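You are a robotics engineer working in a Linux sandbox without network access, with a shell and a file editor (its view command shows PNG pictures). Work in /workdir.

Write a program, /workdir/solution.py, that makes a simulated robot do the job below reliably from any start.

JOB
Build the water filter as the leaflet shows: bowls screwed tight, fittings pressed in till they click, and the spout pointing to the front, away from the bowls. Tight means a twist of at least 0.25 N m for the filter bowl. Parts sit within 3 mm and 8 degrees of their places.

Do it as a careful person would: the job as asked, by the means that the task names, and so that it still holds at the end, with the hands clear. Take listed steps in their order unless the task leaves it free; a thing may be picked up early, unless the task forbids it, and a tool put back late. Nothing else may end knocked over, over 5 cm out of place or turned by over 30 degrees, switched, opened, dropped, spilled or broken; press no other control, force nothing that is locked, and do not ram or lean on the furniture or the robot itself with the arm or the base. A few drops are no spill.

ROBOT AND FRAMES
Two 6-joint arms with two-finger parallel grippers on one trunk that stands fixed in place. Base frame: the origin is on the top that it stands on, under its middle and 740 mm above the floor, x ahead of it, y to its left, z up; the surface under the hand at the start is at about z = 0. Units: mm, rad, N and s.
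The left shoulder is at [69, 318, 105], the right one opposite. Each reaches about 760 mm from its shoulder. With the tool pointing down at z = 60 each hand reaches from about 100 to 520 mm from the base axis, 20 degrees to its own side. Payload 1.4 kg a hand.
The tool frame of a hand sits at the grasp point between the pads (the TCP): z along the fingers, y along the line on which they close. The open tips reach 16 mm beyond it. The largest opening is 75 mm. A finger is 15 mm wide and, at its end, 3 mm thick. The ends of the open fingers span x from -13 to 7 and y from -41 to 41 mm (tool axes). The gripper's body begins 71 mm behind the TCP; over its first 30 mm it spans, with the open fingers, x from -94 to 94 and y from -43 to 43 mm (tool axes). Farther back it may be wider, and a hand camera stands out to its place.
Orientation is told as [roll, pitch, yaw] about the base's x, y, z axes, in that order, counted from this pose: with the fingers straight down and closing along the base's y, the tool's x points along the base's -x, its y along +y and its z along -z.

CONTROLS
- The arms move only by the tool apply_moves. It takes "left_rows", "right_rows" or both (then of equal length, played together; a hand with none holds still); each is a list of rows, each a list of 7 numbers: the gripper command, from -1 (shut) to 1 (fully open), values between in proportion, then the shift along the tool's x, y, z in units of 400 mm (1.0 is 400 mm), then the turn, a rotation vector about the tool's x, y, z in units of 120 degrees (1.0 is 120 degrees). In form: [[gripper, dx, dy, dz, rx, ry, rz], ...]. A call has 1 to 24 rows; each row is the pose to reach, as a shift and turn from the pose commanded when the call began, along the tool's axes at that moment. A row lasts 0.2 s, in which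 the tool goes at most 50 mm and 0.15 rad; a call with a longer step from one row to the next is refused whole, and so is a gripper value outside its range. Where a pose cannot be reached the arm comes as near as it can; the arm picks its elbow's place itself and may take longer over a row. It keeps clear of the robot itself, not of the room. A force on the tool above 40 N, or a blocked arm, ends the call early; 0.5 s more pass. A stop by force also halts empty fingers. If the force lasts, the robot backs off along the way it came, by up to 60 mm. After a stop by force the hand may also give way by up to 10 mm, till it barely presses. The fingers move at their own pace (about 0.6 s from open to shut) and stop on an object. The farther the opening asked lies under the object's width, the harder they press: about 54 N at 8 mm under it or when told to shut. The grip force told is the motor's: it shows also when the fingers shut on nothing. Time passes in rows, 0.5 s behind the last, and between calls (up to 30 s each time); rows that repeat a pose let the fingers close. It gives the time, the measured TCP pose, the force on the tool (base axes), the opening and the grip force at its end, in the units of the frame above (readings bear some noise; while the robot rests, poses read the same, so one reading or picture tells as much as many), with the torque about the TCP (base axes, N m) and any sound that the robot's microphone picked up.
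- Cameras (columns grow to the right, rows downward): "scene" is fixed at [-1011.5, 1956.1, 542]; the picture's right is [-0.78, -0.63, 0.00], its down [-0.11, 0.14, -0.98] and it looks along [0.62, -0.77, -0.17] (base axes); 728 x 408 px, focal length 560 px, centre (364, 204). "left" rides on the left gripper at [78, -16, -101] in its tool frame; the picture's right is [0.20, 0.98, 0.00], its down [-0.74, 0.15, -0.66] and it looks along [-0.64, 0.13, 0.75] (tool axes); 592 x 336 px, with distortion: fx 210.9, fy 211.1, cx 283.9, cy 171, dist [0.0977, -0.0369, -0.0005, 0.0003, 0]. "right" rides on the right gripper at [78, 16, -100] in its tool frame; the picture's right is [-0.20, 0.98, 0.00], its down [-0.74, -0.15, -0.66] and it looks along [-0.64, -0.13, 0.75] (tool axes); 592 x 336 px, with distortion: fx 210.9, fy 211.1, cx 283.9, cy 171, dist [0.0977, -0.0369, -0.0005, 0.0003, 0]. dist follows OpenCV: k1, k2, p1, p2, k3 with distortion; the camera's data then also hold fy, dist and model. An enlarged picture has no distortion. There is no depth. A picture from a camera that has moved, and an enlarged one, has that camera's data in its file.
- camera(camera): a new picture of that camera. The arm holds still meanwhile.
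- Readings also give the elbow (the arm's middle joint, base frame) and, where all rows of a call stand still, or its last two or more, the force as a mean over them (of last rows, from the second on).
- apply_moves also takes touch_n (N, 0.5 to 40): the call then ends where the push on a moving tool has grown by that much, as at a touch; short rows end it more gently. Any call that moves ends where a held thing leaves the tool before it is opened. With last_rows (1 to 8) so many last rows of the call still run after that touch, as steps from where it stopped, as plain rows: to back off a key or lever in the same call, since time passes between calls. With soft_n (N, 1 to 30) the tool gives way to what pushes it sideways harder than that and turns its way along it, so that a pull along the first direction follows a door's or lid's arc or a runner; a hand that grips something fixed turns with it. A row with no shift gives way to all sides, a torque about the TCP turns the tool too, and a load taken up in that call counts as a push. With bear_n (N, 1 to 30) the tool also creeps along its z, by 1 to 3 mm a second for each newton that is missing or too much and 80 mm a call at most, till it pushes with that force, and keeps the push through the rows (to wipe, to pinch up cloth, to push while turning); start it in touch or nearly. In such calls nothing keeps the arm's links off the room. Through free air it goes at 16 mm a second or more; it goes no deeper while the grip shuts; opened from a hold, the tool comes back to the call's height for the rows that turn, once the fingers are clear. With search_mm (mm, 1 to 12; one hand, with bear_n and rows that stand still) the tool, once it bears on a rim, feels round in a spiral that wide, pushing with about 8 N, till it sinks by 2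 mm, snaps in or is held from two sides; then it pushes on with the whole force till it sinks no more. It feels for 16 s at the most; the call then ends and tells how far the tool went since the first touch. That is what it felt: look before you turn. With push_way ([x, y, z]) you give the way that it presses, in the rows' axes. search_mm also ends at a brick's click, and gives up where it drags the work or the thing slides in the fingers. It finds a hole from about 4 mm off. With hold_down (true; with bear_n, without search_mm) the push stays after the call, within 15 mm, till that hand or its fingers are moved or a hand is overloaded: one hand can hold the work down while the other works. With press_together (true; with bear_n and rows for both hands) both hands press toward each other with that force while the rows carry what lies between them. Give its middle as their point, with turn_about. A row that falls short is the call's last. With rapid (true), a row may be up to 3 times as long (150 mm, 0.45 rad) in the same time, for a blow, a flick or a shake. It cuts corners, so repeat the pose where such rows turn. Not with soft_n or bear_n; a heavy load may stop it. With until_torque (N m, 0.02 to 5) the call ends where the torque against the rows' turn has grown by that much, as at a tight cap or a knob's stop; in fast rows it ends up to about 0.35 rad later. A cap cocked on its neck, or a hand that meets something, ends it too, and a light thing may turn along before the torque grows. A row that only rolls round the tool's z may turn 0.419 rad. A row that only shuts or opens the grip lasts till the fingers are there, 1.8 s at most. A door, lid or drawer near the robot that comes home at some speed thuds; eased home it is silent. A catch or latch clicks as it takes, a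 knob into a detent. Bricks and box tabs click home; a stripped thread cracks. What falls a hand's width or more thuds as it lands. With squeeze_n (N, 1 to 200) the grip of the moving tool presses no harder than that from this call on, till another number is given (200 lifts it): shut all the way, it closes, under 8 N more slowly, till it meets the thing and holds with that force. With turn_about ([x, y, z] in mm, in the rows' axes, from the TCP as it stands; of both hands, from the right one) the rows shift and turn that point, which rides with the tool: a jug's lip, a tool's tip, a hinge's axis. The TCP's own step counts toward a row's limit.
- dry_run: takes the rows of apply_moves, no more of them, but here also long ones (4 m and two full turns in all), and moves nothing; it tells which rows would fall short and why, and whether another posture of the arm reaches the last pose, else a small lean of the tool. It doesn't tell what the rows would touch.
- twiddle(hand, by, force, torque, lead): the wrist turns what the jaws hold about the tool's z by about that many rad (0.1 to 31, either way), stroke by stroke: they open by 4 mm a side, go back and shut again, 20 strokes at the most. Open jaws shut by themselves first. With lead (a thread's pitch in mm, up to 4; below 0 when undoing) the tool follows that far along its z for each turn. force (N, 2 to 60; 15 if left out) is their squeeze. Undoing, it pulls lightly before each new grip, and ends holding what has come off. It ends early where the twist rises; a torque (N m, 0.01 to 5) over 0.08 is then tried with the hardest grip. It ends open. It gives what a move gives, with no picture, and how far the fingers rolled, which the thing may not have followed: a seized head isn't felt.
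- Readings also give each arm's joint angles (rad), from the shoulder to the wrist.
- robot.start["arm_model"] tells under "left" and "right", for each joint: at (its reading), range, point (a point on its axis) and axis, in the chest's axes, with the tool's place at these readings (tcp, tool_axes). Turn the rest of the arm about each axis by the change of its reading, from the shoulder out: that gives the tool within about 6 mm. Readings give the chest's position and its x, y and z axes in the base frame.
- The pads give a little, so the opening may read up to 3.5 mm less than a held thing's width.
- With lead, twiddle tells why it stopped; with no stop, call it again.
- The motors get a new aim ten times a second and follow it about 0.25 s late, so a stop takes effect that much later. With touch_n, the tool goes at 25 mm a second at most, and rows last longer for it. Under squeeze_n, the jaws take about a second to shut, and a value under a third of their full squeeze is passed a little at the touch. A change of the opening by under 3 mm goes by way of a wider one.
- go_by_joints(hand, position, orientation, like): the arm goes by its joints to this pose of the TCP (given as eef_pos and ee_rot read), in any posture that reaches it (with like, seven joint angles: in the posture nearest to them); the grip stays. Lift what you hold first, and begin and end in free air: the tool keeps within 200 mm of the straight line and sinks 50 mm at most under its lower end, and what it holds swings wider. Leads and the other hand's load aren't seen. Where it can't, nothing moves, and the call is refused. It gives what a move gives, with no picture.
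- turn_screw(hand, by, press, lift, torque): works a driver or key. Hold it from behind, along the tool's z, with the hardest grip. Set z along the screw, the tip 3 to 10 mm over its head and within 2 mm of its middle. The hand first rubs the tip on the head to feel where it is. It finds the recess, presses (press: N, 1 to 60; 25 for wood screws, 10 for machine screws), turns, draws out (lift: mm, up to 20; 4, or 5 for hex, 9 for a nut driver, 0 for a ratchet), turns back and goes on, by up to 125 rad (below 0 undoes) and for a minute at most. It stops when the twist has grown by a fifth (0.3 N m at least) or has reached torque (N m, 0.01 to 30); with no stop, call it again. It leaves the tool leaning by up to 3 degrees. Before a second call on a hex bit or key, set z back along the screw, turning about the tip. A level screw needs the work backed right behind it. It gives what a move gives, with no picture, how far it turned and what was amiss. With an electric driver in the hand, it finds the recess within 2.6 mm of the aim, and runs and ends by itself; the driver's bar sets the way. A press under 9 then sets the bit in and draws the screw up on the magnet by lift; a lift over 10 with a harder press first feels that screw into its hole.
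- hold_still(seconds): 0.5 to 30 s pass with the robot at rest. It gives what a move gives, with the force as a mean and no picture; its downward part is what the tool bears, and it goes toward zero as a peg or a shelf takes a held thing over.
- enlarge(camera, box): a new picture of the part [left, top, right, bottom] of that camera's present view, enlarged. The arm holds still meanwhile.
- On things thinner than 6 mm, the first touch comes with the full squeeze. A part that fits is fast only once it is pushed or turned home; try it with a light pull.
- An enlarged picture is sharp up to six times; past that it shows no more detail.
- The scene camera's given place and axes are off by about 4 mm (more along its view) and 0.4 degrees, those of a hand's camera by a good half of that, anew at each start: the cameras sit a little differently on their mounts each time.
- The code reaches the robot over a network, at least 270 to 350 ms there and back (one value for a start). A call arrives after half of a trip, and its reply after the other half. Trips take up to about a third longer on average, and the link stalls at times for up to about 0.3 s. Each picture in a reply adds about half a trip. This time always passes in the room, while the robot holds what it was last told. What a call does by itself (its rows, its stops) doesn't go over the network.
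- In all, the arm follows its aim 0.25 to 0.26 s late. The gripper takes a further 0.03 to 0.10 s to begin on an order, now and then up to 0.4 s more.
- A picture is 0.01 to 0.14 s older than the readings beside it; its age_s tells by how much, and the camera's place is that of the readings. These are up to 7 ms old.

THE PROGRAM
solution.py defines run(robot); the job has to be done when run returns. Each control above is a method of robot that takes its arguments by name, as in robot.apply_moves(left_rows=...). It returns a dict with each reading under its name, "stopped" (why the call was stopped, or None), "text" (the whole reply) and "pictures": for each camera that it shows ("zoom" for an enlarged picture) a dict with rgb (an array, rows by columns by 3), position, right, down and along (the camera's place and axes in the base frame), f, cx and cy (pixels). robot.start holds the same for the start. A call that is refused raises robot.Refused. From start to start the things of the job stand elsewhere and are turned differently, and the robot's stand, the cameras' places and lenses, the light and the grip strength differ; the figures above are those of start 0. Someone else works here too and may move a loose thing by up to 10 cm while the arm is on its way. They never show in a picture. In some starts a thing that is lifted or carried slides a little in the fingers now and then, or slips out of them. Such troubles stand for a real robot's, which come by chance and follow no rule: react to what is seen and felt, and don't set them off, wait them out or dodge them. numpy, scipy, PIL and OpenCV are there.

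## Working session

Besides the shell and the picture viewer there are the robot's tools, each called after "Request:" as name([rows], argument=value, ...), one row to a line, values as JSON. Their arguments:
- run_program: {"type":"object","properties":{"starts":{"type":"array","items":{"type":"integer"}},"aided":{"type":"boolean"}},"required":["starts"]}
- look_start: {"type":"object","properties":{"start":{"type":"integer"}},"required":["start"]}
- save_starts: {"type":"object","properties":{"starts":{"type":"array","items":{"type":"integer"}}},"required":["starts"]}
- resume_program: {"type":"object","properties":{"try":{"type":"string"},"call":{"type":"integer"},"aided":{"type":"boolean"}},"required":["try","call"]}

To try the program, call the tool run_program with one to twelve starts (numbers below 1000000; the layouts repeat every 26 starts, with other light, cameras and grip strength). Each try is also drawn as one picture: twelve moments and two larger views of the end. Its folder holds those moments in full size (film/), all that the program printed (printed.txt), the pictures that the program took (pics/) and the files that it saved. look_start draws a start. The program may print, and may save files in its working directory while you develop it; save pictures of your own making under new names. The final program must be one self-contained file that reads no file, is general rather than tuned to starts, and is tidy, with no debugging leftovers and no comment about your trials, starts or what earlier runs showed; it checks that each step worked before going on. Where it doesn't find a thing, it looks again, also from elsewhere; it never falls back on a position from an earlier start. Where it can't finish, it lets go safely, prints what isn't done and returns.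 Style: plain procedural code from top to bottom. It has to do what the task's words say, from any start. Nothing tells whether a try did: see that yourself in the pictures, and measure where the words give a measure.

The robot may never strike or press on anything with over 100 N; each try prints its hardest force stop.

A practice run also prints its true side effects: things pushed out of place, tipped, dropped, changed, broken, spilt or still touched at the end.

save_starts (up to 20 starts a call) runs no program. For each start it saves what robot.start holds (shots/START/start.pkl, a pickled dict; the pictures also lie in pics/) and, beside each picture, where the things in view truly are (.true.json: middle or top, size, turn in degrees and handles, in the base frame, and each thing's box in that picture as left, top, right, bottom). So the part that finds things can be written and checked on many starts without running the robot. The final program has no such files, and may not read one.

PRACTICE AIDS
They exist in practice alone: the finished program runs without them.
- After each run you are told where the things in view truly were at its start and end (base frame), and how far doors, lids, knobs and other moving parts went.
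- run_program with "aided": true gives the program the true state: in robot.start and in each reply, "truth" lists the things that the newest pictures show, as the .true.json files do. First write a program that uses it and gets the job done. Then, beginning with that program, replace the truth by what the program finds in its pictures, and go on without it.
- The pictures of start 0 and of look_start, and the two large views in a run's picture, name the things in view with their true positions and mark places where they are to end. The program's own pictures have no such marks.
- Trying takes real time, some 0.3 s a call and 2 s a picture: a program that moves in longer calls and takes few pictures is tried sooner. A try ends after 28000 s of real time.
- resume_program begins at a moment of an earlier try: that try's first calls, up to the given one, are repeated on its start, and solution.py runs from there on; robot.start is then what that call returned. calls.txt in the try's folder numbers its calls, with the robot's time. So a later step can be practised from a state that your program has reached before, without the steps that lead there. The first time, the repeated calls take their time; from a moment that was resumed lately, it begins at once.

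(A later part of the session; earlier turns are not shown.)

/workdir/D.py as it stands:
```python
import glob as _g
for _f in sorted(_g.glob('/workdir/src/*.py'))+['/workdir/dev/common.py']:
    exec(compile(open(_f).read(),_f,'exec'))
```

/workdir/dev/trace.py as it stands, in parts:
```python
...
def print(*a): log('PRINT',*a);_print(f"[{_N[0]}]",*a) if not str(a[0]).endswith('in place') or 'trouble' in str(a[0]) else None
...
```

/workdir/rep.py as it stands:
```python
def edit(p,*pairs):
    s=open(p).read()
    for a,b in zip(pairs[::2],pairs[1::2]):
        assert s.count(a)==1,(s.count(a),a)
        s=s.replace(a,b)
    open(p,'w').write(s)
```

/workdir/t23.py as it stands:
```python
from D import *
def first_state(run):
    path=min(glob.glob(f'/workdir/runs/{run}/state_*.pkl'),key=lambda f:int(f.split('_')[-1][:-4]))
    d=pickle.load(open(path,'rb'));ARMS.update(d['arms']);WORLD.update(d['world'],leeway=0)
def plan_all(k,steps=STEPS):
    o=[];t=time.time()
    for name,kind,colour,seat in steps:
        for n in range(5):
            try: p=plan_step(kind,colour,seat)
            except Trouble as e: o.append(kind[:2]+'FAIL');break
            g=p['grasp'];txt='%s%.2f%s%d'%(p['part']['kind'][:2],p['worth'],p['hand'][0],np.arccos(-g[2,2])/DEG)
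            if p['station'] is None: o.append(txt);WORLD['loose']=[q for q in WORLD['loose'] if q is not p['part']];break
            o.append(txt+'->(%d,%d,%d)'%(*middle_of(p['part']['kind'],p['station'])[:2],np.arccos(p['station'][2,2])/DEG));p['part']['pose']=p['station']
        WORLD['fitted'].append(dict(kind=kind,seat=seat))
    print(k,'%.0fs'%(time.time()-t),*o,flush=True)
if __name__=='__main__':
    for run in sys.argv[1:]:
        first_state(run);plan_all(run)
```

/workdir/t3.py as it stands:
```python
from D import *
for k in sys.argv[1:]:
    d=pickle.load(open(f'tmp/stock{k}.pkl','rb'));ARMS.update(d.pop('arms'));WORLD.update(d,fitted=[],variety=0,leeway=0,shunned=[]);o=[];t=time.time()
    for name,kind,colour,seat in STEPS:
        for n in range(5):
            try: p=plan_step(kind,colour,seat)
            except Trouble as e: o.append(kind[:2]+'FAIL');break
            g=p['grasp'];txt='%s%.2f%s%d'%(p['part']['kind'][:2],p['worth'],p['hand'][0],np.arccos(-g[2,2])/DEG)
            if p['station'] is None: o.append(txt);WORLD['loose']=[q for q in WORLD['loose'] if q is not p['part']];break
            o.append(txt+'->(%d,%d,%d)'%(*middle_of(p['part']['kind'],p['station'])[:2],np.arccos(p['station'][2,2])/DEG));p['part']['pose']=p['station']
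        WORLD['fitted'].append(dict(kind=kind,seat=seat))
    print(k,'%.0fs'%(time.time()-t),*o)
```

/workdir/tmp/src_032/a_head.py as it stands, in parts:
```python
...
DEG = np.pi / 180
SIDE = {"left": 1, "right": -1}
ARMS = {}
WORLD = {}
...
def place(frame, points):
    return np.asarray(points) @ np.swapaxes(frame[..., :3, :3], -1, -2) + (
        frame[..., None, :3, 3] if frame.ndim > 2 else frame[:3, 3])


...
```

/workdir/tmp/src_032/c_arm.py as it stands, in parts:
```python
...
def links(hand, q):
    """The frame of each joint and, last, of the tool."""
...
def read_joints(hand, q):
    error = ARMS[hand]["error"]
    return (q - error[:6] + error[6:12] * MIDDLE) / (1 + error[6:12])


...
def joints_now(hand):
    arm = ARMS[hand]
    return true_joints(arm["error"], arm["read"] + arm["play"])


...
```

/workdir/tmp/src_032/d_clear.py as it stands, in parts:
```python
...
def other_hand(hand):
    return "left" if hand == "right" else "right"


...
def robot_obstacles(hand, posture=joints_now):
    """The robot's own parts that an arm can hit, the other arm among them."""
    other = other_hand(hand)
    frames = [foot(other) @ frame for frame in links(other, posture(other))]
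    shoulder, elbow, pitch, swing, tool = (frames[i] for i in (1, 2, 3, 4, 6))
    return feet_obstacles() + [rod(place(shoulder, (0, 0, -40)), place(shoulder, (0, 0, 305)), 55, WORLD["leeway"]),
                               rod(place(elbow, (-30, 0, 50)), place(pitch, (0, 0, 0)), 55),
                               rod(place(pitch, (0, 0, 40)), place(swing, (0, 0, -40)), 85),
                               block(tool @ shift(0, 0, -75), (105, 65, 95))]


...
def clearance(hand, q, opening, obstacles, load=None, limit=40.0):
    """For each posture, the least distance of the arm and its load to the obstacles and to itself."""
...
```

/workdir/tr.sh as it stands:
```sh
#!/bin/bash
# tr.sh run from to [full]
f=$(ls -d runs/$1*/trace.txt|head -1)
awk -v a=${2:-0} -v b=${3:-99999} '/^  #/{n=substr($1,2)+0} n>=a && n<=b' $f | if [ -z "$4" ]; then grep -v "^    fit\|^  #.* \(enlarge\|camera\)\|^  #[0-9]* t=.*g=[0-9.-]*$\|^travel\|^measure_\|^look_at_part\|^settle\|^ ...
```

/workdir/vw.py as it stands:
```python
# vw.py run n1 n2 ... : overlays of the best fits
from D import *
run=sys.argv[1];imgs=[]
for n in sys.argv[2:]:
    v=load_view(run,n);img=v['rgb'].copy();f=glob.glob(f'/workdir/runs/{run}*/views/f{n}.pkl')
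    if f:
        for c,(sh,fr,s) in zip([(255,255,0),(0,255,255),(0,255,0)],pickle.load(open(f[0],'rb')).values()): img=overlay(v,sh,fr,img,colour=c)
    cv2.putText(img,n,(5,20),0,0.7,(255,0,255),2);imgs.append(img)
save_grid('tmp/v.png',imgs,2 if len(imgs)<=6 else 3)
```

View /workdir/runs/033_start61/film.png

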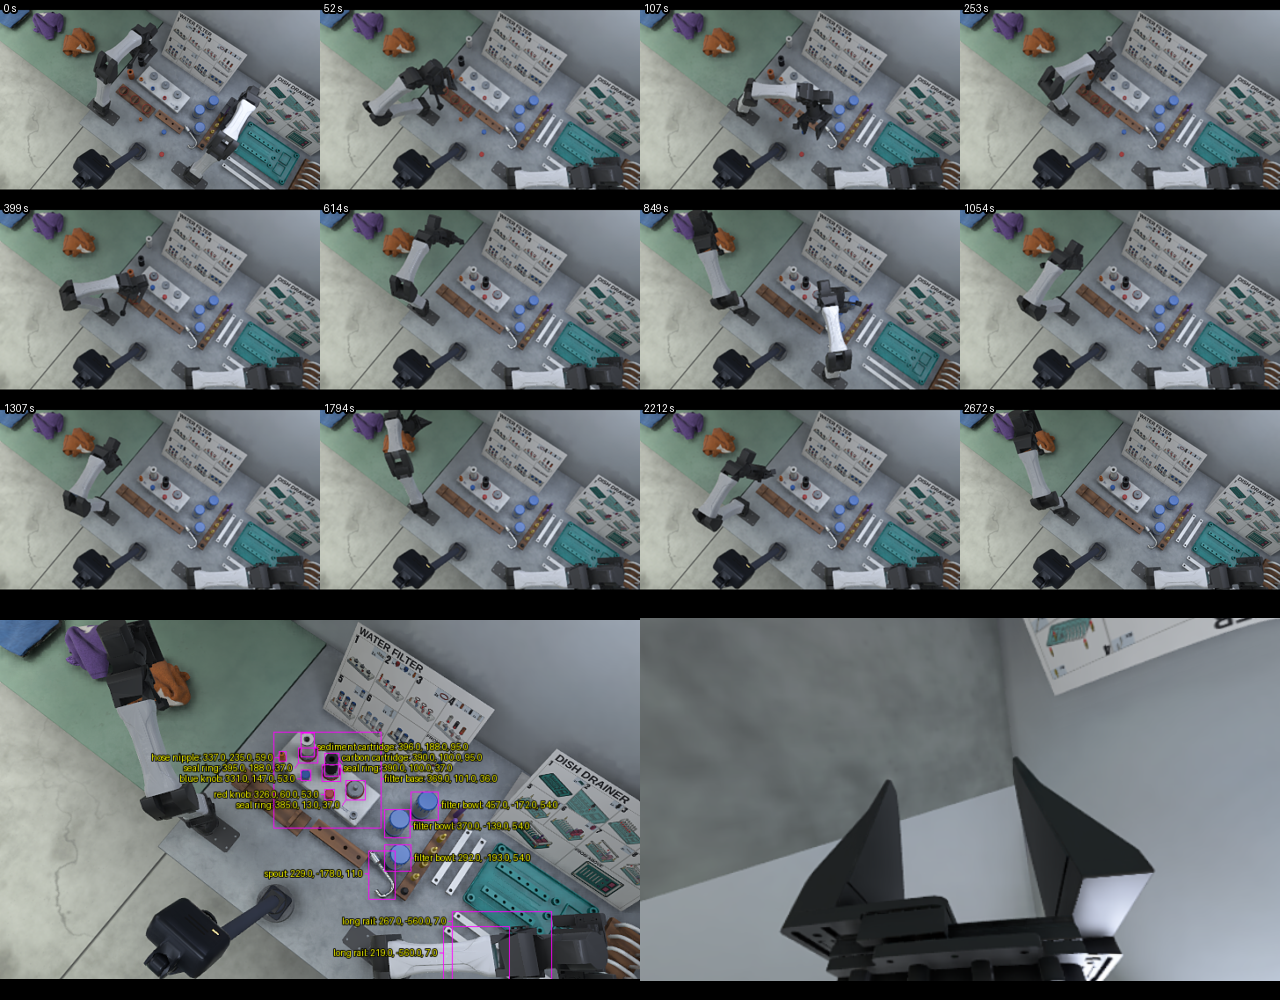

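```bash
cd /workdir && grep -n "^29[0-9]\|^30[0-4]" runs/033_start61/calls.txt | cut -c1-150; python3 vw.py 033_start61 286 292 296 298 301 303
```

```text
290:290 580.2 s apply_moves
291:291 582.2 s apply_moves
292:292 582.5 s enlarge
293:293 585.9 s apply_moves
294:294 587.0 s go_by_joints
295:295 590.9 s apply_moves
296:296 591.2 s camera
297:297 595.0 s apply_moves
298:298 595.4 s camera
299:299 601.4 s apply_moves
300:300 604.9 s apply_moves
301:301 605.2 s camera
302:302 611.0 s apply_moves
303:303 613.7 s apply_moves
304:304 614.0 s cameraTraceback (most recent call last):
  File "/workdir/vw.py", line 5, in <module>
    v=load_view(run,n);img=v['rgb'].copy();f=glob.glob(f'/workdir/runs/{run}*/views/f{n}.pkl')
  File "/workdir/dev/common.py", line 77, in load_view
    d=pickle.load(open(glob.glob(f'/workdir/runs/{run}*/views/v{n}.pkl')[0],'rb'));d['view']['rgb']=cv2.imdecode(d['view']['rgb'],1)
                       ~~~~~~~~~~~~~~~~~~~~~~~~~~~~~~~~~~~~~~~~~~~~~~~~~^^^
IndexError: list index out of range
```

View /workdir/tmp/v.png

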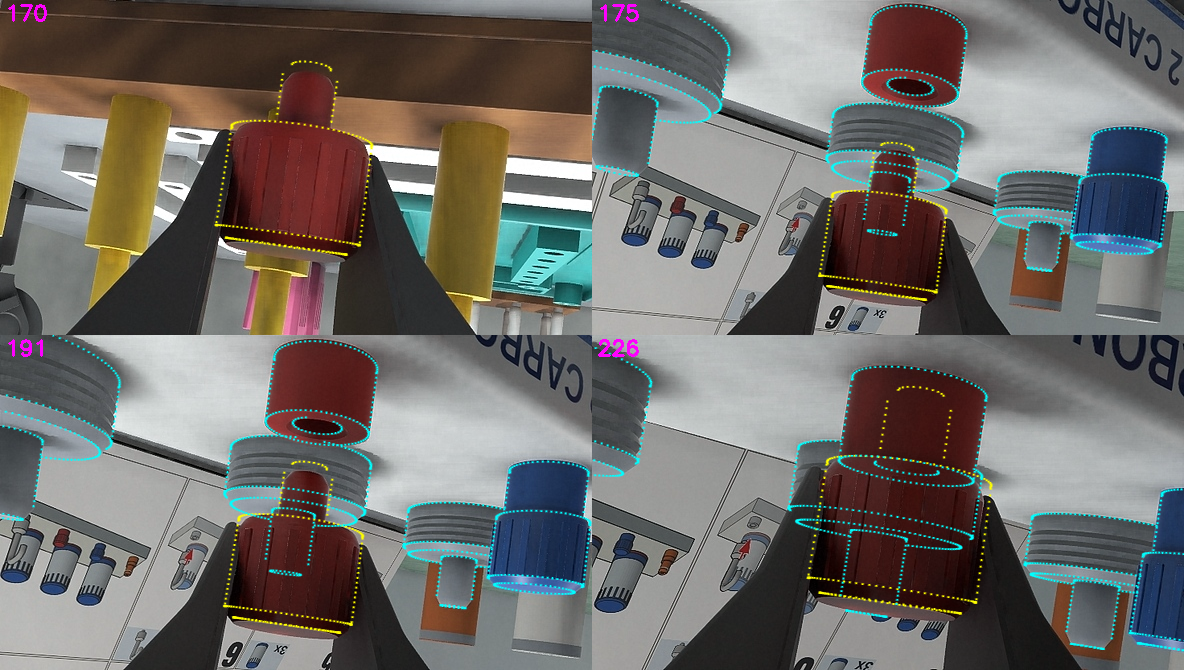

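```bash
cd /workdir && python3 vw.py 033_start61 286 292 296 298 301 304
```

```text
(no output)
```

View /workdir/tmp/v.png

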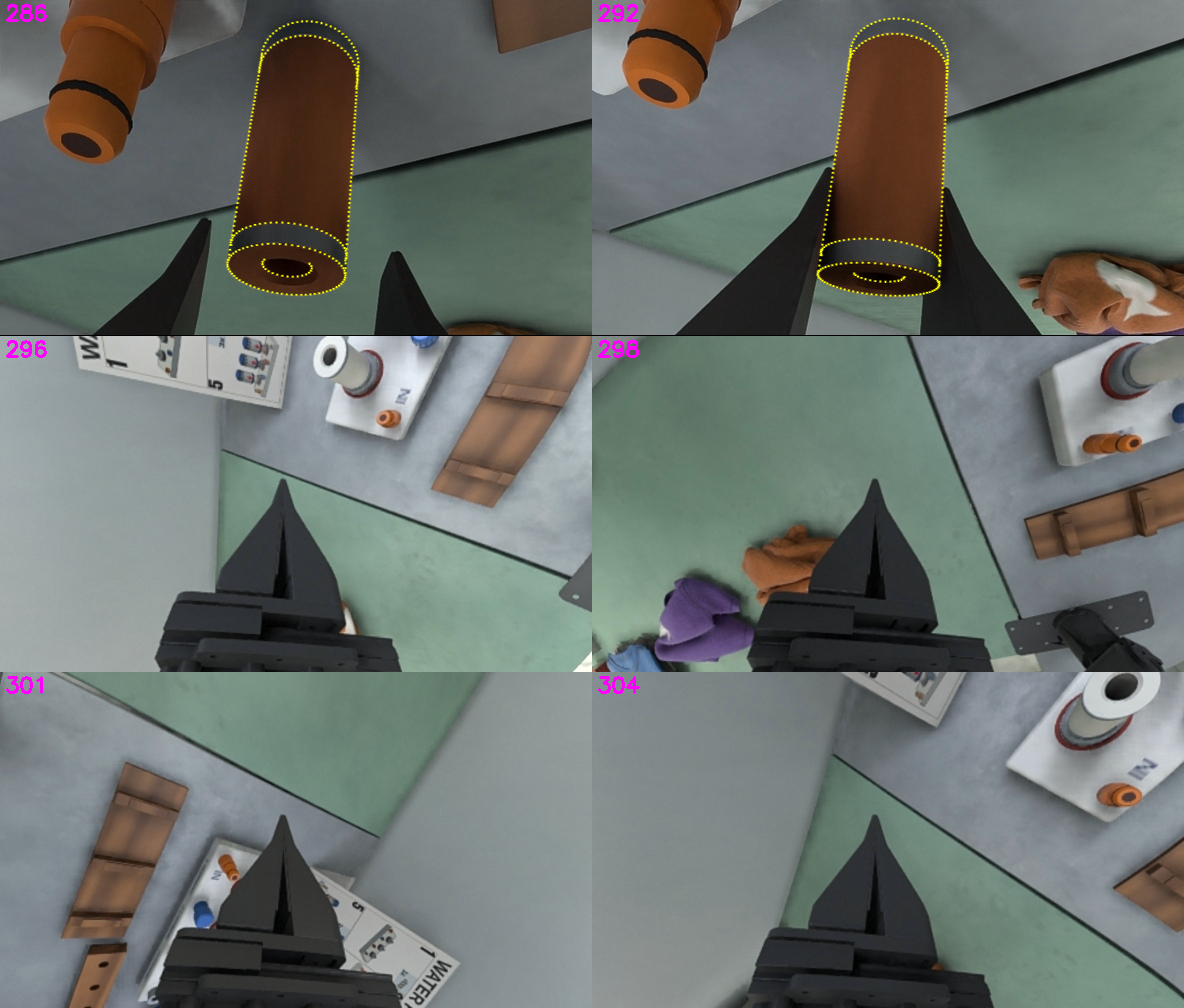

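```bash
cd /workdir && for a in "65 625 671" "68 780 832"; do set -- $a; echo "=== $1"; ./tr.sh 033_start$1 $2 $3 | grep -v "^LAG\|^line_up\|^lift\|^bring\|^take" | cut -c1-170; done
```

```text
=== 65
BEST spout 0.67 229 [-0.5,0.1,0.3,-1.1,0.1,3.4]
AT [-0.5,3.9,19.7,-0.3,0.5,0] seat off [0.5,-3.5,0.4]
ENTER True [  0.9   1.2 -11.4]
  #639 r n=4 p=[368,-23.5,135.9] F=[2.7,6.8,5.1] w=10.7 heard: snap
check_seated right spout
look_around 50 2
BEST spout 0.45 327 [-0.9,-0.3,-2.8,-0.6,-0.2,2.6]
PRINT trouble: the spout doesn't sit right
recover
CHECKPOINT 650 spout chrome
PLAN spout chrome spout 0.67 right lean 35 z 96 from [371.7 -25.8  33.1] station None
BEST spout 0.72 223 [1.6,0.8,0.9,0.2,0.1,-0.6]
BEST spout 0.71 241 [0.3,-0.5,-0.9,-0.1,-0.2,0.1]
AT [0.1,2.5,-2.6,-0.6,0.3,2.4] seat off [0.6,-4.8,-1.1]
  #660 r n=5 p=[369.6,-22.1,136.8] F=[-2.3,-5.1,-2.9] w=10.6 heard: pop
  #661 r n=4 p=[369.5,-21.7,136.4] F=[1.1,-1.3,2.8] w=10.6 heard: snap
check_seated right spout
look_around 50 2
BEST spout 0.53 319 [0.8,0,-0.1,0.2,-0.1,0.8]
PRINT spout: in place
PRINT the water filter is built
END 1566.5
=== 68
BEST spout 0.56 224 [-1.4,2.7,1.3,1.4,-0.2,-4.3]
BEST spout 0.68 235 [0.6,-0,-0.9,-1.1,-0.1,3.6]
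AT [-0.7,-0.7,23.2,-0.2,0.6,-0] seat off [0.8,-0.4,0.1]
ENTER True [ -0.4   1.3 -12.1]
  #795 r n=5 p=[370.2,-17.2,134.3] F=[0.1,0,5.9] w=10.5 heard: snap
check_seated right spout
look_around 50 2
BEST spout 0.46 341 [1.5,-0.3,-2.6,-1.2,-0.8,0.7]
PRINT trouble: the spout doesn't sit right
recover
CHECKPOINT 805 spout chrome
PLAN spout chrome spout 0.65 left lean 43 z 96 from [371.1 -24.9  35.2] station None
BEST spout 0.76 211 [-2.5,2.2,0.7,1.1,0.8,0.2]
BEST spout 0.76 216 [-0.6,-0.2,-1.6,-0.2,0.2,-0.3]
AT [-0.5,0.8,-0.8,-0.2,0.3,0.2] seat off [-0.6,-1.4,-0.6]
check_seated left spout
look_around 50 2
BEST spout 0.56 289 [1,0,-0.7,0.1,-0.6,-0.4]
PRINT spout: in place
PRINT the water filter is built
END 2048.4
```

```bash
cd /workdir && for a in "63 200 222" "69 198 226" ; do set -- $a; echo "=== $1"; ./tr.sh 033_start$1 $2 $3 full | grep -v "^    fit\|^LAG\|^line_up\|^lift\|^bring\|^take\|^look_at\|^BEST" | sed -e 's/out of reach,approached as far as the arm can//' | cut -c1-190; done
```

```text
=== 63
PRINT seal ring 2: in place
CHECKPOINT 200 ring red
PLAN ring red ring 0.17 right lean 58 z 10 from [153.  299.7  21.2] station None
travel right 72
  #201 go_by r n=0 p=[374,31.2,113] F=[0.3,2.4,-1.3] w=71.6
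  #202 r n=10 p=[217.2,234.7,310.3] F=[-2.2,-7.1,-3.9] w=71.6
  #203 r n=11 p=[186.9,253.2,78.5] F=[-0.3,-1.5,1.4] w=71.6
  #205 r n=6 p=[161.4,272,52] F=[-2.8,-7.5,0.2] w=71.6
  #207 r n=6 p=[150.5,294,44.6] F=[-3.8,-8.1,-0.1] w=71.6
settle right 1.8
  #208 r n=7 p=[151,294.9,45.5] F=[-3.1,-8.5,-1] w=71.6
  #209 r n=7 p=[152.2,295.7,43.5] F=[-2.6,-8.3,0.3] w=71.6
  #210 r n=7 p=[151,295,44.2] F=[-2.7,-8.2,-0.3] w=71.6
  #211 r n=7 p=[150.2,294.8,43.2] F=[-2.9,-9.6,-0.9] w=71.6
  #212 r n=7 p=[150,294.1,42.6] F=[-2.2,-8.6,-0.4] w=71.6
  #213 r n=7 p=[150.7,295.8,45.3] F=[-2,-7.2,-0.7] w=71.6
  #214 r n=4 p=[151.6,296.3,45] F=[-2.1,-7.4,-0.4] w=52.8
  #215 r n=6 p=[152.5,294.7,64.8] F=[-0.4,-1.7,-3.3] w=52.8 right hand : row 4 (row 4: the arm would meet the other arm; short by 7.0 mm and
PRINT trouble: the right arm ended short of its goal: right hand : row 4 (row 4: the arm would meet the other arm; short by 7.0 mm and 0.0 rad)
recover
withdraw right
  #216 r n=6 p=[152.5,294.3,64.9] F=[0.6,-0.2,-2.7] w=52.8 right hand : row 1 (row 1: the arm would meet the other arm; short by 28.0 mm an
PRINT trouble: the right arm ended short of its goal: right hand : row 1 (row 1: the arm would meet the other arm; short by 28.0 mm and 0.035 rad)
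CHECKPOINT 216 ring red
travel right
  #217 go_by r n=0 p=[152.7,294.6,63.9] F=[0.1,-0.1,-0.2] w=52.8
  #218 r n=24 p=[344.5,78.1,294] F=[1.2,3.8,2.8] w=52.8
  #219 r n=2 p=[350.1,61.4,303.1] F=[1,3.6,3.9] w=52.8
  #220 r n=12 p=[366.9,-1.2,95] F=[-0.5,1.4,2.2] w=52.8
  #221 r n=6 p=[367.3,-13.7,73.7] F=[1.5,5.8,0.6] w=52.8
=== 69
  #198 l n=3 p=[446.3,73.6,53.7] F=[-2.5,1.9,-0.9] w=53.3
ENTER True [ -0.3  -0.1 -13.2]
  #199 l n=5 p=[449,75.9,54] F=[4.9,-4.2,0.6] w=53.3
let_go left
  #200 l n=1 p=[449,75.9,53.7] F=[-2.1,1.2,-1.2] w=53.3
  #201 l n=4 p=[449.1,75.8,53.8] F=[-2.3,0.7,-0.5] w=72.3
withdraw left
  #202 l n=8 p=[432.6,91.3,118] F=[-0.9,0.1,-3.4] w=72.3
check_seated left ring
PRINT seal ring 2: in place
CHECKPOINT 204 ring red
PLAN ring red ring 0.41 right lean 43 z 12 from [202.4 295.8  21.2] station None
travel left
  #205 go_by l n=0 p=[432.8,91.6,119.7] F=[-1.6,0.8,-2.8] w=72.3
  #206 l n=22 p=[266.5,569.9,370.3] F=[2,0.7,3.2] w=72.3
travel right 72
  #207 r n=24 p=[462.5,37.1,217.3] F=[-4.7,-4.2,-2.3] w=71.6
  #208 r n=11 p=[177.2,263.7,123.7] F=[-0.3,-3.3,-0.2] w=71.6
  #209 r n=5 p=[180.6,262.4,95.8] F=[0.9,-0.4,1.9] w=71.6
  #211 r n=5 p=[191.7,279.5,74.6] F=[-2.6,-7.4,-0.4] w=71.6
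  #213 r n=7 p=[191.4,287.9,66.5] F=[-0.8,-8.6,-0.4] w=71.6 right hand : row 3 (row 3: the arm would meet the other arm; short by 14.0 mm an
PRINT trouble: the right arm ended short of its goal: right hand : row 3 (row 3: the arm would meet the other arm; short by 14.0 mm and 0.017 rad)
recover
withdraw right
  #214 r n=8 p=[176.8,252.4,108.2] F=[1.9,5.8,0.4] w=71.6
CHECKPOINT 214 ring red
PLAN ring red ring 0.30 right lean 58 z 10 from [201.4 294.8  21.9] station None
travel right 72
  #215 go_by r n=0 p=[173.5,249.3,113.1] F=[2,7,0.7] w=71.6
  #216 r n=7 p=[168.8,246.2,86.9] F=[0.7,5.9,-0.7] w=71.6
  #218 r n=6 p=[186.9,274.7,75.5] F=[-1,-5.3,-0.3] w=71.6
  #220 r n=7 p=[190.7,291.5,55.5] F=[-1.7,-5.2,0.9] w=71.6 right hand : row 5 (row 5: the arm would meet the other arm; short by 8.0 mm and
PRINT trouble: the right arm ended short of its goal: right hand : row 5 (row 5: the arm would meet the other arm; short by 8.0 mm and 0.0 rad)
recover
withdraw right
  #221 r n=8 p=[191,292.6,57] F=[-1.1,-5.8,0.5] w=71.6 right hand : row 1 (row 1: the arm would meet the other arm; short by 24.0 mm an
PRINT trouble: the right arm ended short of its goal: right hand : row 1 (row 1: the arm would meet the other arm; short by 24.0 mm and 0.035 rad)
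CHECKPOINT 221 ring red
PLAN ring red ring 0.26 left lean 20 z 13 from [200.7 294.4  21.3] station None
travel right
  #222 r n=5 p=[278.1,288.6,133.5] F=[-0.7,1.1,-2.3] w=71.6
  #223 r n=24 p=[507.8,-418.9,334.5] F=[0.1,-0.3,-0.6] w=71.6
  #224 r n=14 p=[285.6,-569.1,377.9] F=[0.8,-0.3,-2.1] w=71.6
  #225 go_by r n=0 p=[270.6,-573.5,390] F=[0.8,0.6,-2.4] w=71.6
travel left 72
  #226 go_by l n=0 p=[265,570.3,371.2] F=[0.1,-0.2,1.7] w=72.3
```

```bash
cd /workdir && cat > t22.py <<'E'
from D import *
import re,collections
WORLD['leeway']=0
def seg(p,a,b):
    a=np.array(a,float);b=np.array(b,float);t=np.clip((p-a)@(b-a)/((b-a)@(b-a)),0,1);return np.linalg.norm(p-a-t[...,None]*(b-a),axis=-1)
def feats(h,read,oread,op):
    base,sh,el,pi,sw,ro,tool=links(h,read);B,S,E,P,W,R,T=links(other_hand(h),oread)
    pts={'sw77':place(sw,(77,0,0)),'sw':sw[:3,3],'pi':pi[:3,3],**{f'el{x}':place(el,(x,0,55)) for x in (0,60,120,180)},'palm177':place(tool,(-44,0,-177)),'palm120':place(tool,(-44,0,-120)),'cam':place(tool,(84,-17*SIDE[h],-110))}
    for s in(1,-1):
        pts[f'fb{s}']=place(tool,(-78,s*(13.5+op/2),-58));pts[f'tip{s}']=place(tool,(0,s*(2.5+op/2),9));pts[f'ff{s}']=place(tool,(-3,s*(12.5+op/2),-60))
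    caps={'base':(place(B,(0,0,0)),place(B,(0,0,-38))),'sh':(place(S,(0,0,-4)),place(S,(0,0,43))),'up':(place(S,(0,0,0)),place(S,(-19,0,263))),'fore':(place(E,(0,0,55)),place(E,(245,0,60)))}
    return {(k,c):float(seg(p,a,b)) for k,p in pts.items() for c,(a,b) in caps.items()}
for run,n in (('033_start63',216),('033_start69',214),('033_start69',221)):
    d=pickle.load(open(f'runs/{run}/state_{n}.pkl','rb'));ARMS.update(d['arms']);WORLD.update(d['world'])
    for h,q in WORLD['shunned']+[('right',joints_now('right'))]:
        f=feats(h,read_joints(h,q),ARMS['left']['read'],ARMS[h]['width'])
        print(run,n,links(h,read_joints(h,q))[-1][:3,3].round(),(q/DEG).round(),'clear %.0f'%clearance(h,q,ARMS[h]['width'],robot_obstacles(h),limit=99)[0],[(k,round(v)) for k,v in sorted(f.items(),key=lambda x:x[1])[:3]])
C=[]
for f in sorted(glob.glob('runs/030_*/dry.pkl')):
    rd,w,out=pickle.load(open(f,'rb'))
    for hand,path,g,t in out:
        m=re.search(r'short: row ([\d, ]+) \(row (\d+): ([^;]*); short by ([\d.]+)',t)
        if m and 'other' in m[3]:
            k=int(m[2])-1;ft=feats(hand,path[k],rd[other_hand(hand)],33);b=min(ft,key=ft.get);C.append((b,round(ft[b]),float(m[4])))
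print(len(C));g=collections.defaultdict(list)
for b,v,s in C: g[b].append(v)
for b in g: print(b,sorted(g[b]))
E
python3 t22.py
```

```text
033_start63 216 [154. 296.  75.] [71. 52. 57. 31. 46. 40.] clear 9 [(('tip1', 'base'), 69), (('tip1', 'sh'), 71), (('tip1', 'up'), 73)]
033_start63 216 [153. 294. 104.] [71. 52. 51. 38. 46. 40.] clear 8 [(('tip1', 'sh'), 64), (('tip1', 'up'), 64), (('tip1', 'base'), 69)]
033_start63 216 [153. 294.  65.] [71. 52. 59. 30. 46. 40.] clear 11 [(('tip1', 'base'), 69), (('tip1', 'sh'), 76), (('tip1', 'up'), 78)]
033_start69 214 [193. 304.  52.] [79. 52. 58. 28. -5. -7.] clear 17 [(('ff1', 'sh'), 69), (('ff1', 'up'), 69), (('ff1', 'base'), 74)]
033_start69 214 [179. 252. 108.] [79. 35. 73. 30. -6. -8.] clear 30 [(('fb1', 'up'), 78), (('tip1', 'sh'), 85), (('tip1', 'up'), 85)]
033_start69 221 [193. 304.  52.] [79. 52. 58. 28. -5. -7.] clear 17 [(('ff1', 'sh'), 69), (('ff1', 'up'), 69), (('ff1', 'base'), 74)]
033_start69 221 [191. 300.  51.] [79. 42. 87. -6. -7. -5.] clear 14 [(('fb1', 'sh'), 69), (('fb1', 'up'), 71), (('ff1', 'base'), 74)]
033_start69 221 [171. 240.  89.] [ 81.  26. 103.  -5.  -9.  -6.] clear 23 [(('fb1', 'up'), 79), (('tip1', 'sh'), 87), (('tip1', 'base'), 88)]
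033_start69 221 [189. 293.  57.] [80. 40. 88. -6. -8. -6.] clear 14 [(('fb1', 'sh'), 69), (('fb1', 'up'), 70), (('ff1', 'base'), 75)]
151
('fb1', 'up') [17, 17, 18, 31, 33, 37, 37, 38, 40, 41, 43, 43, 45, 46, 46, 46, 47, 48, 48, 49, 51, 51, 51, 51, 51, 54, 56, 56, 57, 57, 57, 58, 58, 58, 66, 67, 69, 75]
('fb-1', 'up') [23, 26, 27, 28, 39, 41, 42, 42, 44, 45, 47, 47, 48, 49, 50, 51, 51, 51, 51, 52, 52, 52, 53, 54, 54, 56, 58, 60, 62, 64, 66, 71, 85]
('sw77', 'up') [10, 12, 19, 25, 26, 26, 33, 35, 36, 39, 39, 40, 40, 40, 42, 43, 43, 45, 46, 46, 47, 47, 47, 49, 50, 51, 52, 52, 52, 52, 52, 54, 54, 58, 58, 59, 60, 60, 60, 64, 64, 65, 65, 67, 67, 67, 67, 67, 68, 70, 70, 72, 77, 77, 78, 83, 83, 88]
('tip1', 'base') [31, 34, 55, 55]
('tip-1', 'base') [16, 31, 33, 33, 35, 35, 37, 40, 40, 41, 42, 43, 44, 45, 51, 58, 62]
('tip1', 'sh') [66]
```

```bash
cd /workdir && python3 - <<'E'
from rep import edit
edit('src/d_clear.py','place(shoulder, (0, 0, 305)), 55, WORLD["leeway"]),','place(shoulder, (0, 0, 305)), 68, WORLD["leeway"]),')
E
(python3 t23.py 033_start63 033_start69 033_start57 033_start58 033_start59 033_start65 033_start72 033_start75 033_start61 033_start66 031_start30 > tmp/a.txt &  (python3 t23.py 031_start8 031_start10 031_start15 031_start18 031_start21 031_start24 031_start29 031_start38; python3 t3.py 4 0 22) > tmp/b.txt; wait); cat tmp/a.txt tmp/b.txt
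```

```text
033_start63 11s ni0.74l12 kn0.82l19 kn0.56l42 ri0.66l12 ri0.57r35 ri0.05l25->(225,45,0) ri0.27r12 ca0.82l19 ca0.81l19 ca0.81l27 bo0.58l50 bo0.35r50 bo0.53r42 sp0.59r27
033_start69 8s ni0.74l12 kn0.82l19 kn0.82r19 ri0.66l12 ri0.66l19 ri0.40r42 ca0.81l27 ca0.81l27 ca0.78l35 bo0.62l50 bo0.30r57 bo0.37r50 sp0.74r27
033_start57 9s ni0.74l12 kn0.82l19 kn0.81l27 ri0.66l12 ri0.66l12 ri0.42r42 ca0.82l19 ca0.80l27 ca0.81l27 bo0.62l42 bo0.39r57 bo0.53r50 sp0.44r27
033_start58 7s ni0.74l12 kn0.82l19 kn0.82l19 ri0.66l12 ri0.66l12 ri0.66l12 ca0.75l27 ca0.82l19 ca0.81l27 bo0.55l42 bo0.35l35 bo0.30l42 sp0.32r42
033_start59 9s ni0.67l35 kn0.82l19 kn0.82r19 ri0.66l12 ri0.65l12 ri0.31l12 ca0.82l19 ca0.82l19 ca0.81l27 bo0.68l42 bo0.37l35 bo0.52r50 sp0.64r35
033_start65 9s ni0.74l12 kn0.82l19 kn0.82l19 ri0.66l12 ri0.66l19 ri0.66l19 ca0.81l27 ca0.81l27 ca0.81r27 bo0.56l50 bo0.29l42 bo0.53r50 sp0.67r35
033_start72 10s ni0.74l12 kn0.82r19 kn0.81l27 ri0.66l12 ri0.66l19 ri0.43l19 ca0.81l27 ca0.81l27 ca0.82r19 bo0.57l42 bo0.45r42 bo0.58r42 sp0.61r35
033_start75 9s ni0.74l12 kn0.82l19 kn0.82l19 ri0.66l12 ri0.66l12 ri0.66l12 ca0.82l19 ca0.82l19 ca0.82l19 bo0.65l42 bo0.39l35 bo0.45r50 sp0.68r35
033_start61 19s ni0.74l12 kn0.82l19 kn0.82l19 ri0.66l12 ri0.66l12 ri0.66l19 ca0.81l27 ca0.82l19 ca0.81l27 bo0.57l50 bo0.38r57 bo0.58r42 sp0.18r70->(319,-53,0) sp0.63r35
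033_start66 13s ni0.74l12 kn0.12l130->(174,600,90) kn0.30l65 kn0.82l19 ri0.66l12 ri0.66l12 ri0.66l12 ca0.82l19 ca0.82l19 ca0.80l27 bo0.55l42 bo0.37l35 bo0.34l35 sp0.30r42
031_start30 14s ni0.03l32 kn0.82l19 kn0.82l19 ri0.66l12 ri0.66l12 ri0.66l12 ca0.81l19 ca0.82l19 ca0.82l19 bo0.58r42 bo0.53l35 bo0.54l42 sp0.76l27
031_start8 9s ni0.73l19 kn0.71r27 kn0.81l27 ri0.66l12 ri0.66l12 ri0.66l12 ca0.82l19 ca0.82l19 ca0.81l27 bo0.55l42 bo0.41r50 bo0.56r50 sp0.63r35
031_start10 12s ni0.73l19 kn0.82l19 kn0.82l19 ri0.66l19 ri0.66l12 ri0.66l12 ca0.20l27 ca0.80l27 ca0.81l27 bo0.50l42 bo0.32l42 bo0.30l42 sp0.20r50->(356,175,0) sp0.64l35
031_start15 9s ni0.51l19 kn0.82l19 kn0.82r19 ri0.66l12 ri0.66l12 ri0.51l12 ca0.82l19 ca0.82l19 ca0.81l27 bo0.57l35 bo0.39r57 bo0.53r50 sp0.47r35
031_start18 9s ni0.74l12 kn0.79r27 kn0.42l50 ri0.66l12 ri0.66l12 ri0.46l12 ca0.82l19 ca0.81l27 ca0.81l27 bo0.56l42 bo0.42r50 bo0.53r42 sp0.67r35
031_start21 9s ni0.74l12 kn0.82l19 kn0.82l19 ri0.66l12 ri0.66l12 ri0.54l12 ca0.77r35 ca0.82l19 ca0.81l27 bo0.57l42 bo0.39r57 bo0.53r42 sp0.59r35
031_start24 8s ni0.73l19 kn0.81l12 kn0.50l19 ri0.66l12 ri0.66l12 ri0.66l12 ca0.82l19 ca0.78l35 ca0.82l19 bo0.55l35 bo0.36l35 bo0.37l35 sp0.58l27
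031_start29 18s ni0.74l12 kn0.82l19 kn0.38r27 ri0.66l12 ri0.61l12 ri0.43l12 ca0.82l19 ca0.81l19 ca0.81r27 bo0.54l50 bo0.43r50 bo0.56r50 sp0.14l70->(287,-60,0) sp0.65r35
031_start38 15s ni0.62l42 kn0.68r42 kn0.81r27 ri0.66l19 ri0.66l19 ri0.65l19 ca0.81l27 ca0.81l27 ca0.81l27 bo0.55l42 bo0.30l42 bo0.45r57 sp0.16l72->(314,37,0) sp0.62l42
4 13s ni0.03l32 kn0.82r19 kn0.82l19 ri0.66l12 ri0.66l12 ri0.66l12 ca0.81l27 ca0.82l19 ca0.82l19 bo0.58r42 bo0.52l42 bo0.54l42 sp0.76l27
0 15s ni0.74l12 kn0.30l17 kn0.82l19 ri0.66l12 ri0.66l12 ri0.66l12 ca0.82l19 ca0.82l19 ca0.82l19 bo0.55l35 bo0.38l35 bo0.36l35 sp0.20l39->(396,181,0) sp0.74l27
22 8s ni0.70l27 kn0.82l19 kn0.66l50 ri0.66l19 ri0.66l12 ri0.64l27 ca0.81l27 ca0.81l27 ca0.81l27 bo0.52r50 bo0.42l35 bo0.36l42 sp0.76l27
```

```bash
cd /workdir && for s in 57 63 69; do n=$(grep -n "PRINT trouble: the bowl isn't" runs/033_start$s/trace.txt | head -1 | cut -d: -f1); echo "== $s"; head -$((n+70)) runs/033_start$s/trace.txt | tail -190 | grep "^PLAN\|^BEST\|^LOOSE\|^PRINT\|enlarge" | tail -12 | cut -c1-260; done; grep "^LOOSE\|^PRINT\|^CHECK" runs/033_start68/trace.txt | head -12 | cut -c1-470
```

```text
== 57
  #475 enlarge {'camera': 'right', 'box': [130, 0, 429, 170]}
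BEST bowl 0.21 335 [16.8, 5.3, 0.5, -1.0, 0.5, -0.0]
BEST bowl 0.39 313 [-5.2, -3.9, 1.1, -0.5, 2.1, 0.0]
PRINT trouble: the bowl isn't where it was seen
LOOSE bowl/blu(446,-180,51|0)0.39 spou/chr(171,-187,54|1)0.15 bowl/blu(392,-108,52|0)0.38 BASE [393.9, 90.3, 0.0, -0.0, -0.0, -91.4]
PLAN bowl blue bowl 0.42 right lean 58 z 89 from [ 392.5 -109.3   -1.1] station None
  #487 enlarge {'camera': 'right', 'box': [123, 0, 421, 169]}
BEST bowl 0.73 312 [-1.2, 0.0, 0.8, -0.0, 0.7, -0.1]
  #489 enlarge {'camera': 'right', 'box': [113, 0, 434, 182]}
BEST bowl 0.70 327 [-0.7, -0.4, -0.4, -0.0, 0.2, -0.0]
  #495 enlarge {'camera': 'right', 'box': [73, 0, 460, 220]}
  #501 enlarge {'camera': 'right', 'box': [62, 0, 435, 212]}
== 63
  #609 enlarge {'camera': 'right', 'box': [122, 0, 442, 182]}
BEST bowl 0.14 352 [-0.4, 1.7, 1.9, -0.8, 1.1, -0.3]
BEST bowl 0.16 403 [3.2, -0.8, -0.3, 0.8, 1.5, 0.3]
PRINT trouble: the bowl isn't where it was seen
LOOSE spou/chr(167,-168,55|0)0.21 bowl/blu(297,-172,51|0)0.32 BASE [358.4, 67.1, 0.0, -0.0, -0.0, -90.1]
PLAN bowl blue bowl 0.57 right lean 35 z 75 from [ 297.5 -172.2   -1.5] station None
  #622 enlarge {'camera': 'right', 'box': [117, 0, 445, 186]}
BEST bowl 0.74 345 [-0.3, -0.6, 1.7, -0.4, 0.3, -0.0]
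  #624 enlarge {'camera': 'right', 'box': [112, 6, 460, 204]}
BEST bowl 0.75 372 [0.4, 0.2, -0.2, -0.0, 0.0, -0.0]
  #629 enlarge {'camera': 'right', 'box': [83, 11, 483, 238]}
  #633 enlarge {'camera': 'right', 'box': [76, 0, 479, 229]}
== 69
  #326 enlarge {'camera': 'left', 'box': [123, 0, 439, 179]}
BEST bowl 0.14 347 [2.8, -3.8, -1.5, 0.2, -1.3, 0.2]
BEST bowl 0.21 335 [1.2, -2.3, 3.0, 2.1, -1.3, 0.1]
PRINT trouble: the bowl isn't where it was seen
LOOSE bowl/blu(414,-183,53|0)0.32 bowl/blu(493,-172,53|0)0.30 spou/chr(233,-155,55|0)0.17 bowl/blu(282,-197,53|0)0.35 BASE [424.5, 68.2, 0.0, 0.0, 0.0, -75.9]
PLAN bowl blue bowl 0.66 left lean 50 z 75 from [ 414.4 -184.1   -0. ] station None
  #343 enlarge {'camera': 'left', 'box': [128, 0, 453, 185]}
BEST bowl 0.76 350 [-1.0, 1.3, 0.6, -0.2, -0.3, 0.2]
  #345 enlarge {'camera': 'left', 'box': [115, 0, 466, 200]}
BEST bowl 0.73 340 [1.4, -0.3, 0.1, 0.0, -0.0, 0.1]
  #349 enlarge {'camera': 'left', 'box': [75, 0, 506, 245]}
  #354 enlarge {'camera': 'left', 'box': [97, 0, 507, 233]}
LOOSE bowl/blu(329,-125,53|0)0.40 bowl/blu(408,-105,53|0)0.36 bowl/blu(496,-106,52|0)0.36 cart/whi(317,385,43|0)0.36 cart/bla(516,372,42|0)0.38 cart/ora(309,284,40|0)0.52 ring/red(189,314,22|0)0.54 ring/red(199,229,22|0)0.52 ring/red(211,144,23|0)0.46 knob/blu(160,67,17|0)0.30 knob/red(307,110,18|0)0.41 spou/chr(208,-139,55|0)0.19 BASE [430.7, 101.8, 0.0, -0.0, -0.0, -97.7]
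CHECKPOINT 86 nipple orange cpu 44 mem 245 20:32:35
LOOSE bowl/blu(329,-125,53|0)0.40 bowl/blu(408,-105,53|0)0.36 bowl/blu(496,-106,52|0)0.36 cart/whi(317,385,43|0)0.36 cart/bla(516,372,42|0)0.38 cart/ora(309,284,40|0)0.52 ring/red(189,314,22|0)0.54 ring/red(199,229,22|0)0.52 ring/red(211,144,23|0)0.46 knob/blu(160,67,17|0)0.30 knob/red(307,110,18|0)0.41 spou/chr(208,-139,55|0)0.19 BASE [430.7, 101.8, 0.0, -0.0, -0.0, -97.7]
PRINT trouble: no orange nipple was found
CHECKPOINT 133 nipple orange cpu 57 mem 245 20:35:55
LOOSE bowl/blu(329,-125,53|0)0.40 bowl/blu(408,-105,53|0)0.36 bowl/blu(496,-106,52|0)0.36 cart/whi(317,385,43|0)0.36 cart/bla(516,372,42|0)0.38 cart/ora(309,284,40|0)0.52 ring/red(189,314,22|0)0.54 ring/red(199,229,22|0)0.52 ring/red(211,144,23|0)0.46 knob/blu(160,67,17|0)0.30 knob/red(307,110,18|0)0.41 spou/chr(208,-139,55|0)0.19 BASE [430.7, 101.8, 0.0, -0.0, -0.0, -97.7]
PRINT trouble: no orange nipple was found
CHECKPOINT 182 nipple orange cpu 71 mem 245 20:39:24
LOOSE bowl/blu(329,-125,53|0)0.40 bowl/blu(408,-105,53|0)0.36 bowl/blu(496,-106,52|0)0.36 cart/whi(317,385,43|0)0.36 cart/bla(516,372,42|0)0.38 cart/ora(309,284,40|0)0.52 ring/red(189,314,22|0)0.54 ring/red(199,229,22|0)0.52 ring/red(211,144,23|0)0.46 knob/blu(160,67,17|0)0.30 knob/red(307,110,18|0)0.41 spou/chr(208,-139,55|0)0.19 nipp/ora(449,-158,20|0)0.05 BASE [430.7, 101.8, 0.0, -0.0, -0.0, -97.7]
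CHECKPOINT 251 nipple orange cpu 94 mem 245 20:45:02
PRINT hose nipple: in place
CHECKPOINT 278 knob blue cpu 96 mem 245 20:46:35
```

```bash
cd /workdir; ls; wc -l src/*.py dev/*.py; cat build.sh; cat rep.py
```

```text
D.py
build.sh
cal1.py
cal2.py
cal3.py
cal4.py
dev
exp1.py
exp2.py
exp3.py
exp4.py
exp5.py
kin0.py
lib0.py
montage.py
pics
rect.py
rep.py
runs
shots
solution.py
src
start0
survey.py
t.py
t10.py
t11.py
t12.py
t13.py
t14.py
t15.py
t16.py
t17.py
t18.py
t19.py
t2.py
t20.py
t21.py
t22.py
t23.py
t24.py
t3.py
t4.py
t5.py
t6.py
t7.py
t8.py
t9.py
tmp
tr.sh
trace.txt
vis0.py
vw.py
    85 src/a_head.py
    73 src/b_shapes.py
    96 src/c_arm.py
   159 src/d_clear.py
   205 src/e_move.py
   198 src/f_see.py
   196 src/g_survey.py
   274 src/h_find.py
   187 src/i_plan.py
   251 src/j_work.py
    74 src/k_screw.py
   209 src/z_run.py
    28 dev/close.py
    85 dev/common.py
    34 dev/m1.py
    10 dev/m2.py
    34 dev/m3.py
     6 dev/m4.py
    12 dev/survey.py
   112 dev/trace.py
  2328 total
#!/bin/bash
cd /workdir; cat src/*.py "$@" > solution.py; python3 -c "import solution"
def edit(p,*pairs):
    s=open(p).read()
    for a,b in zip(pairs[::2],pairs[1::2]):
        assert s.count(a)==1,(s.count(a),a)
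        s=s.replace(a,b)
    open(p,'w').write(s)
```

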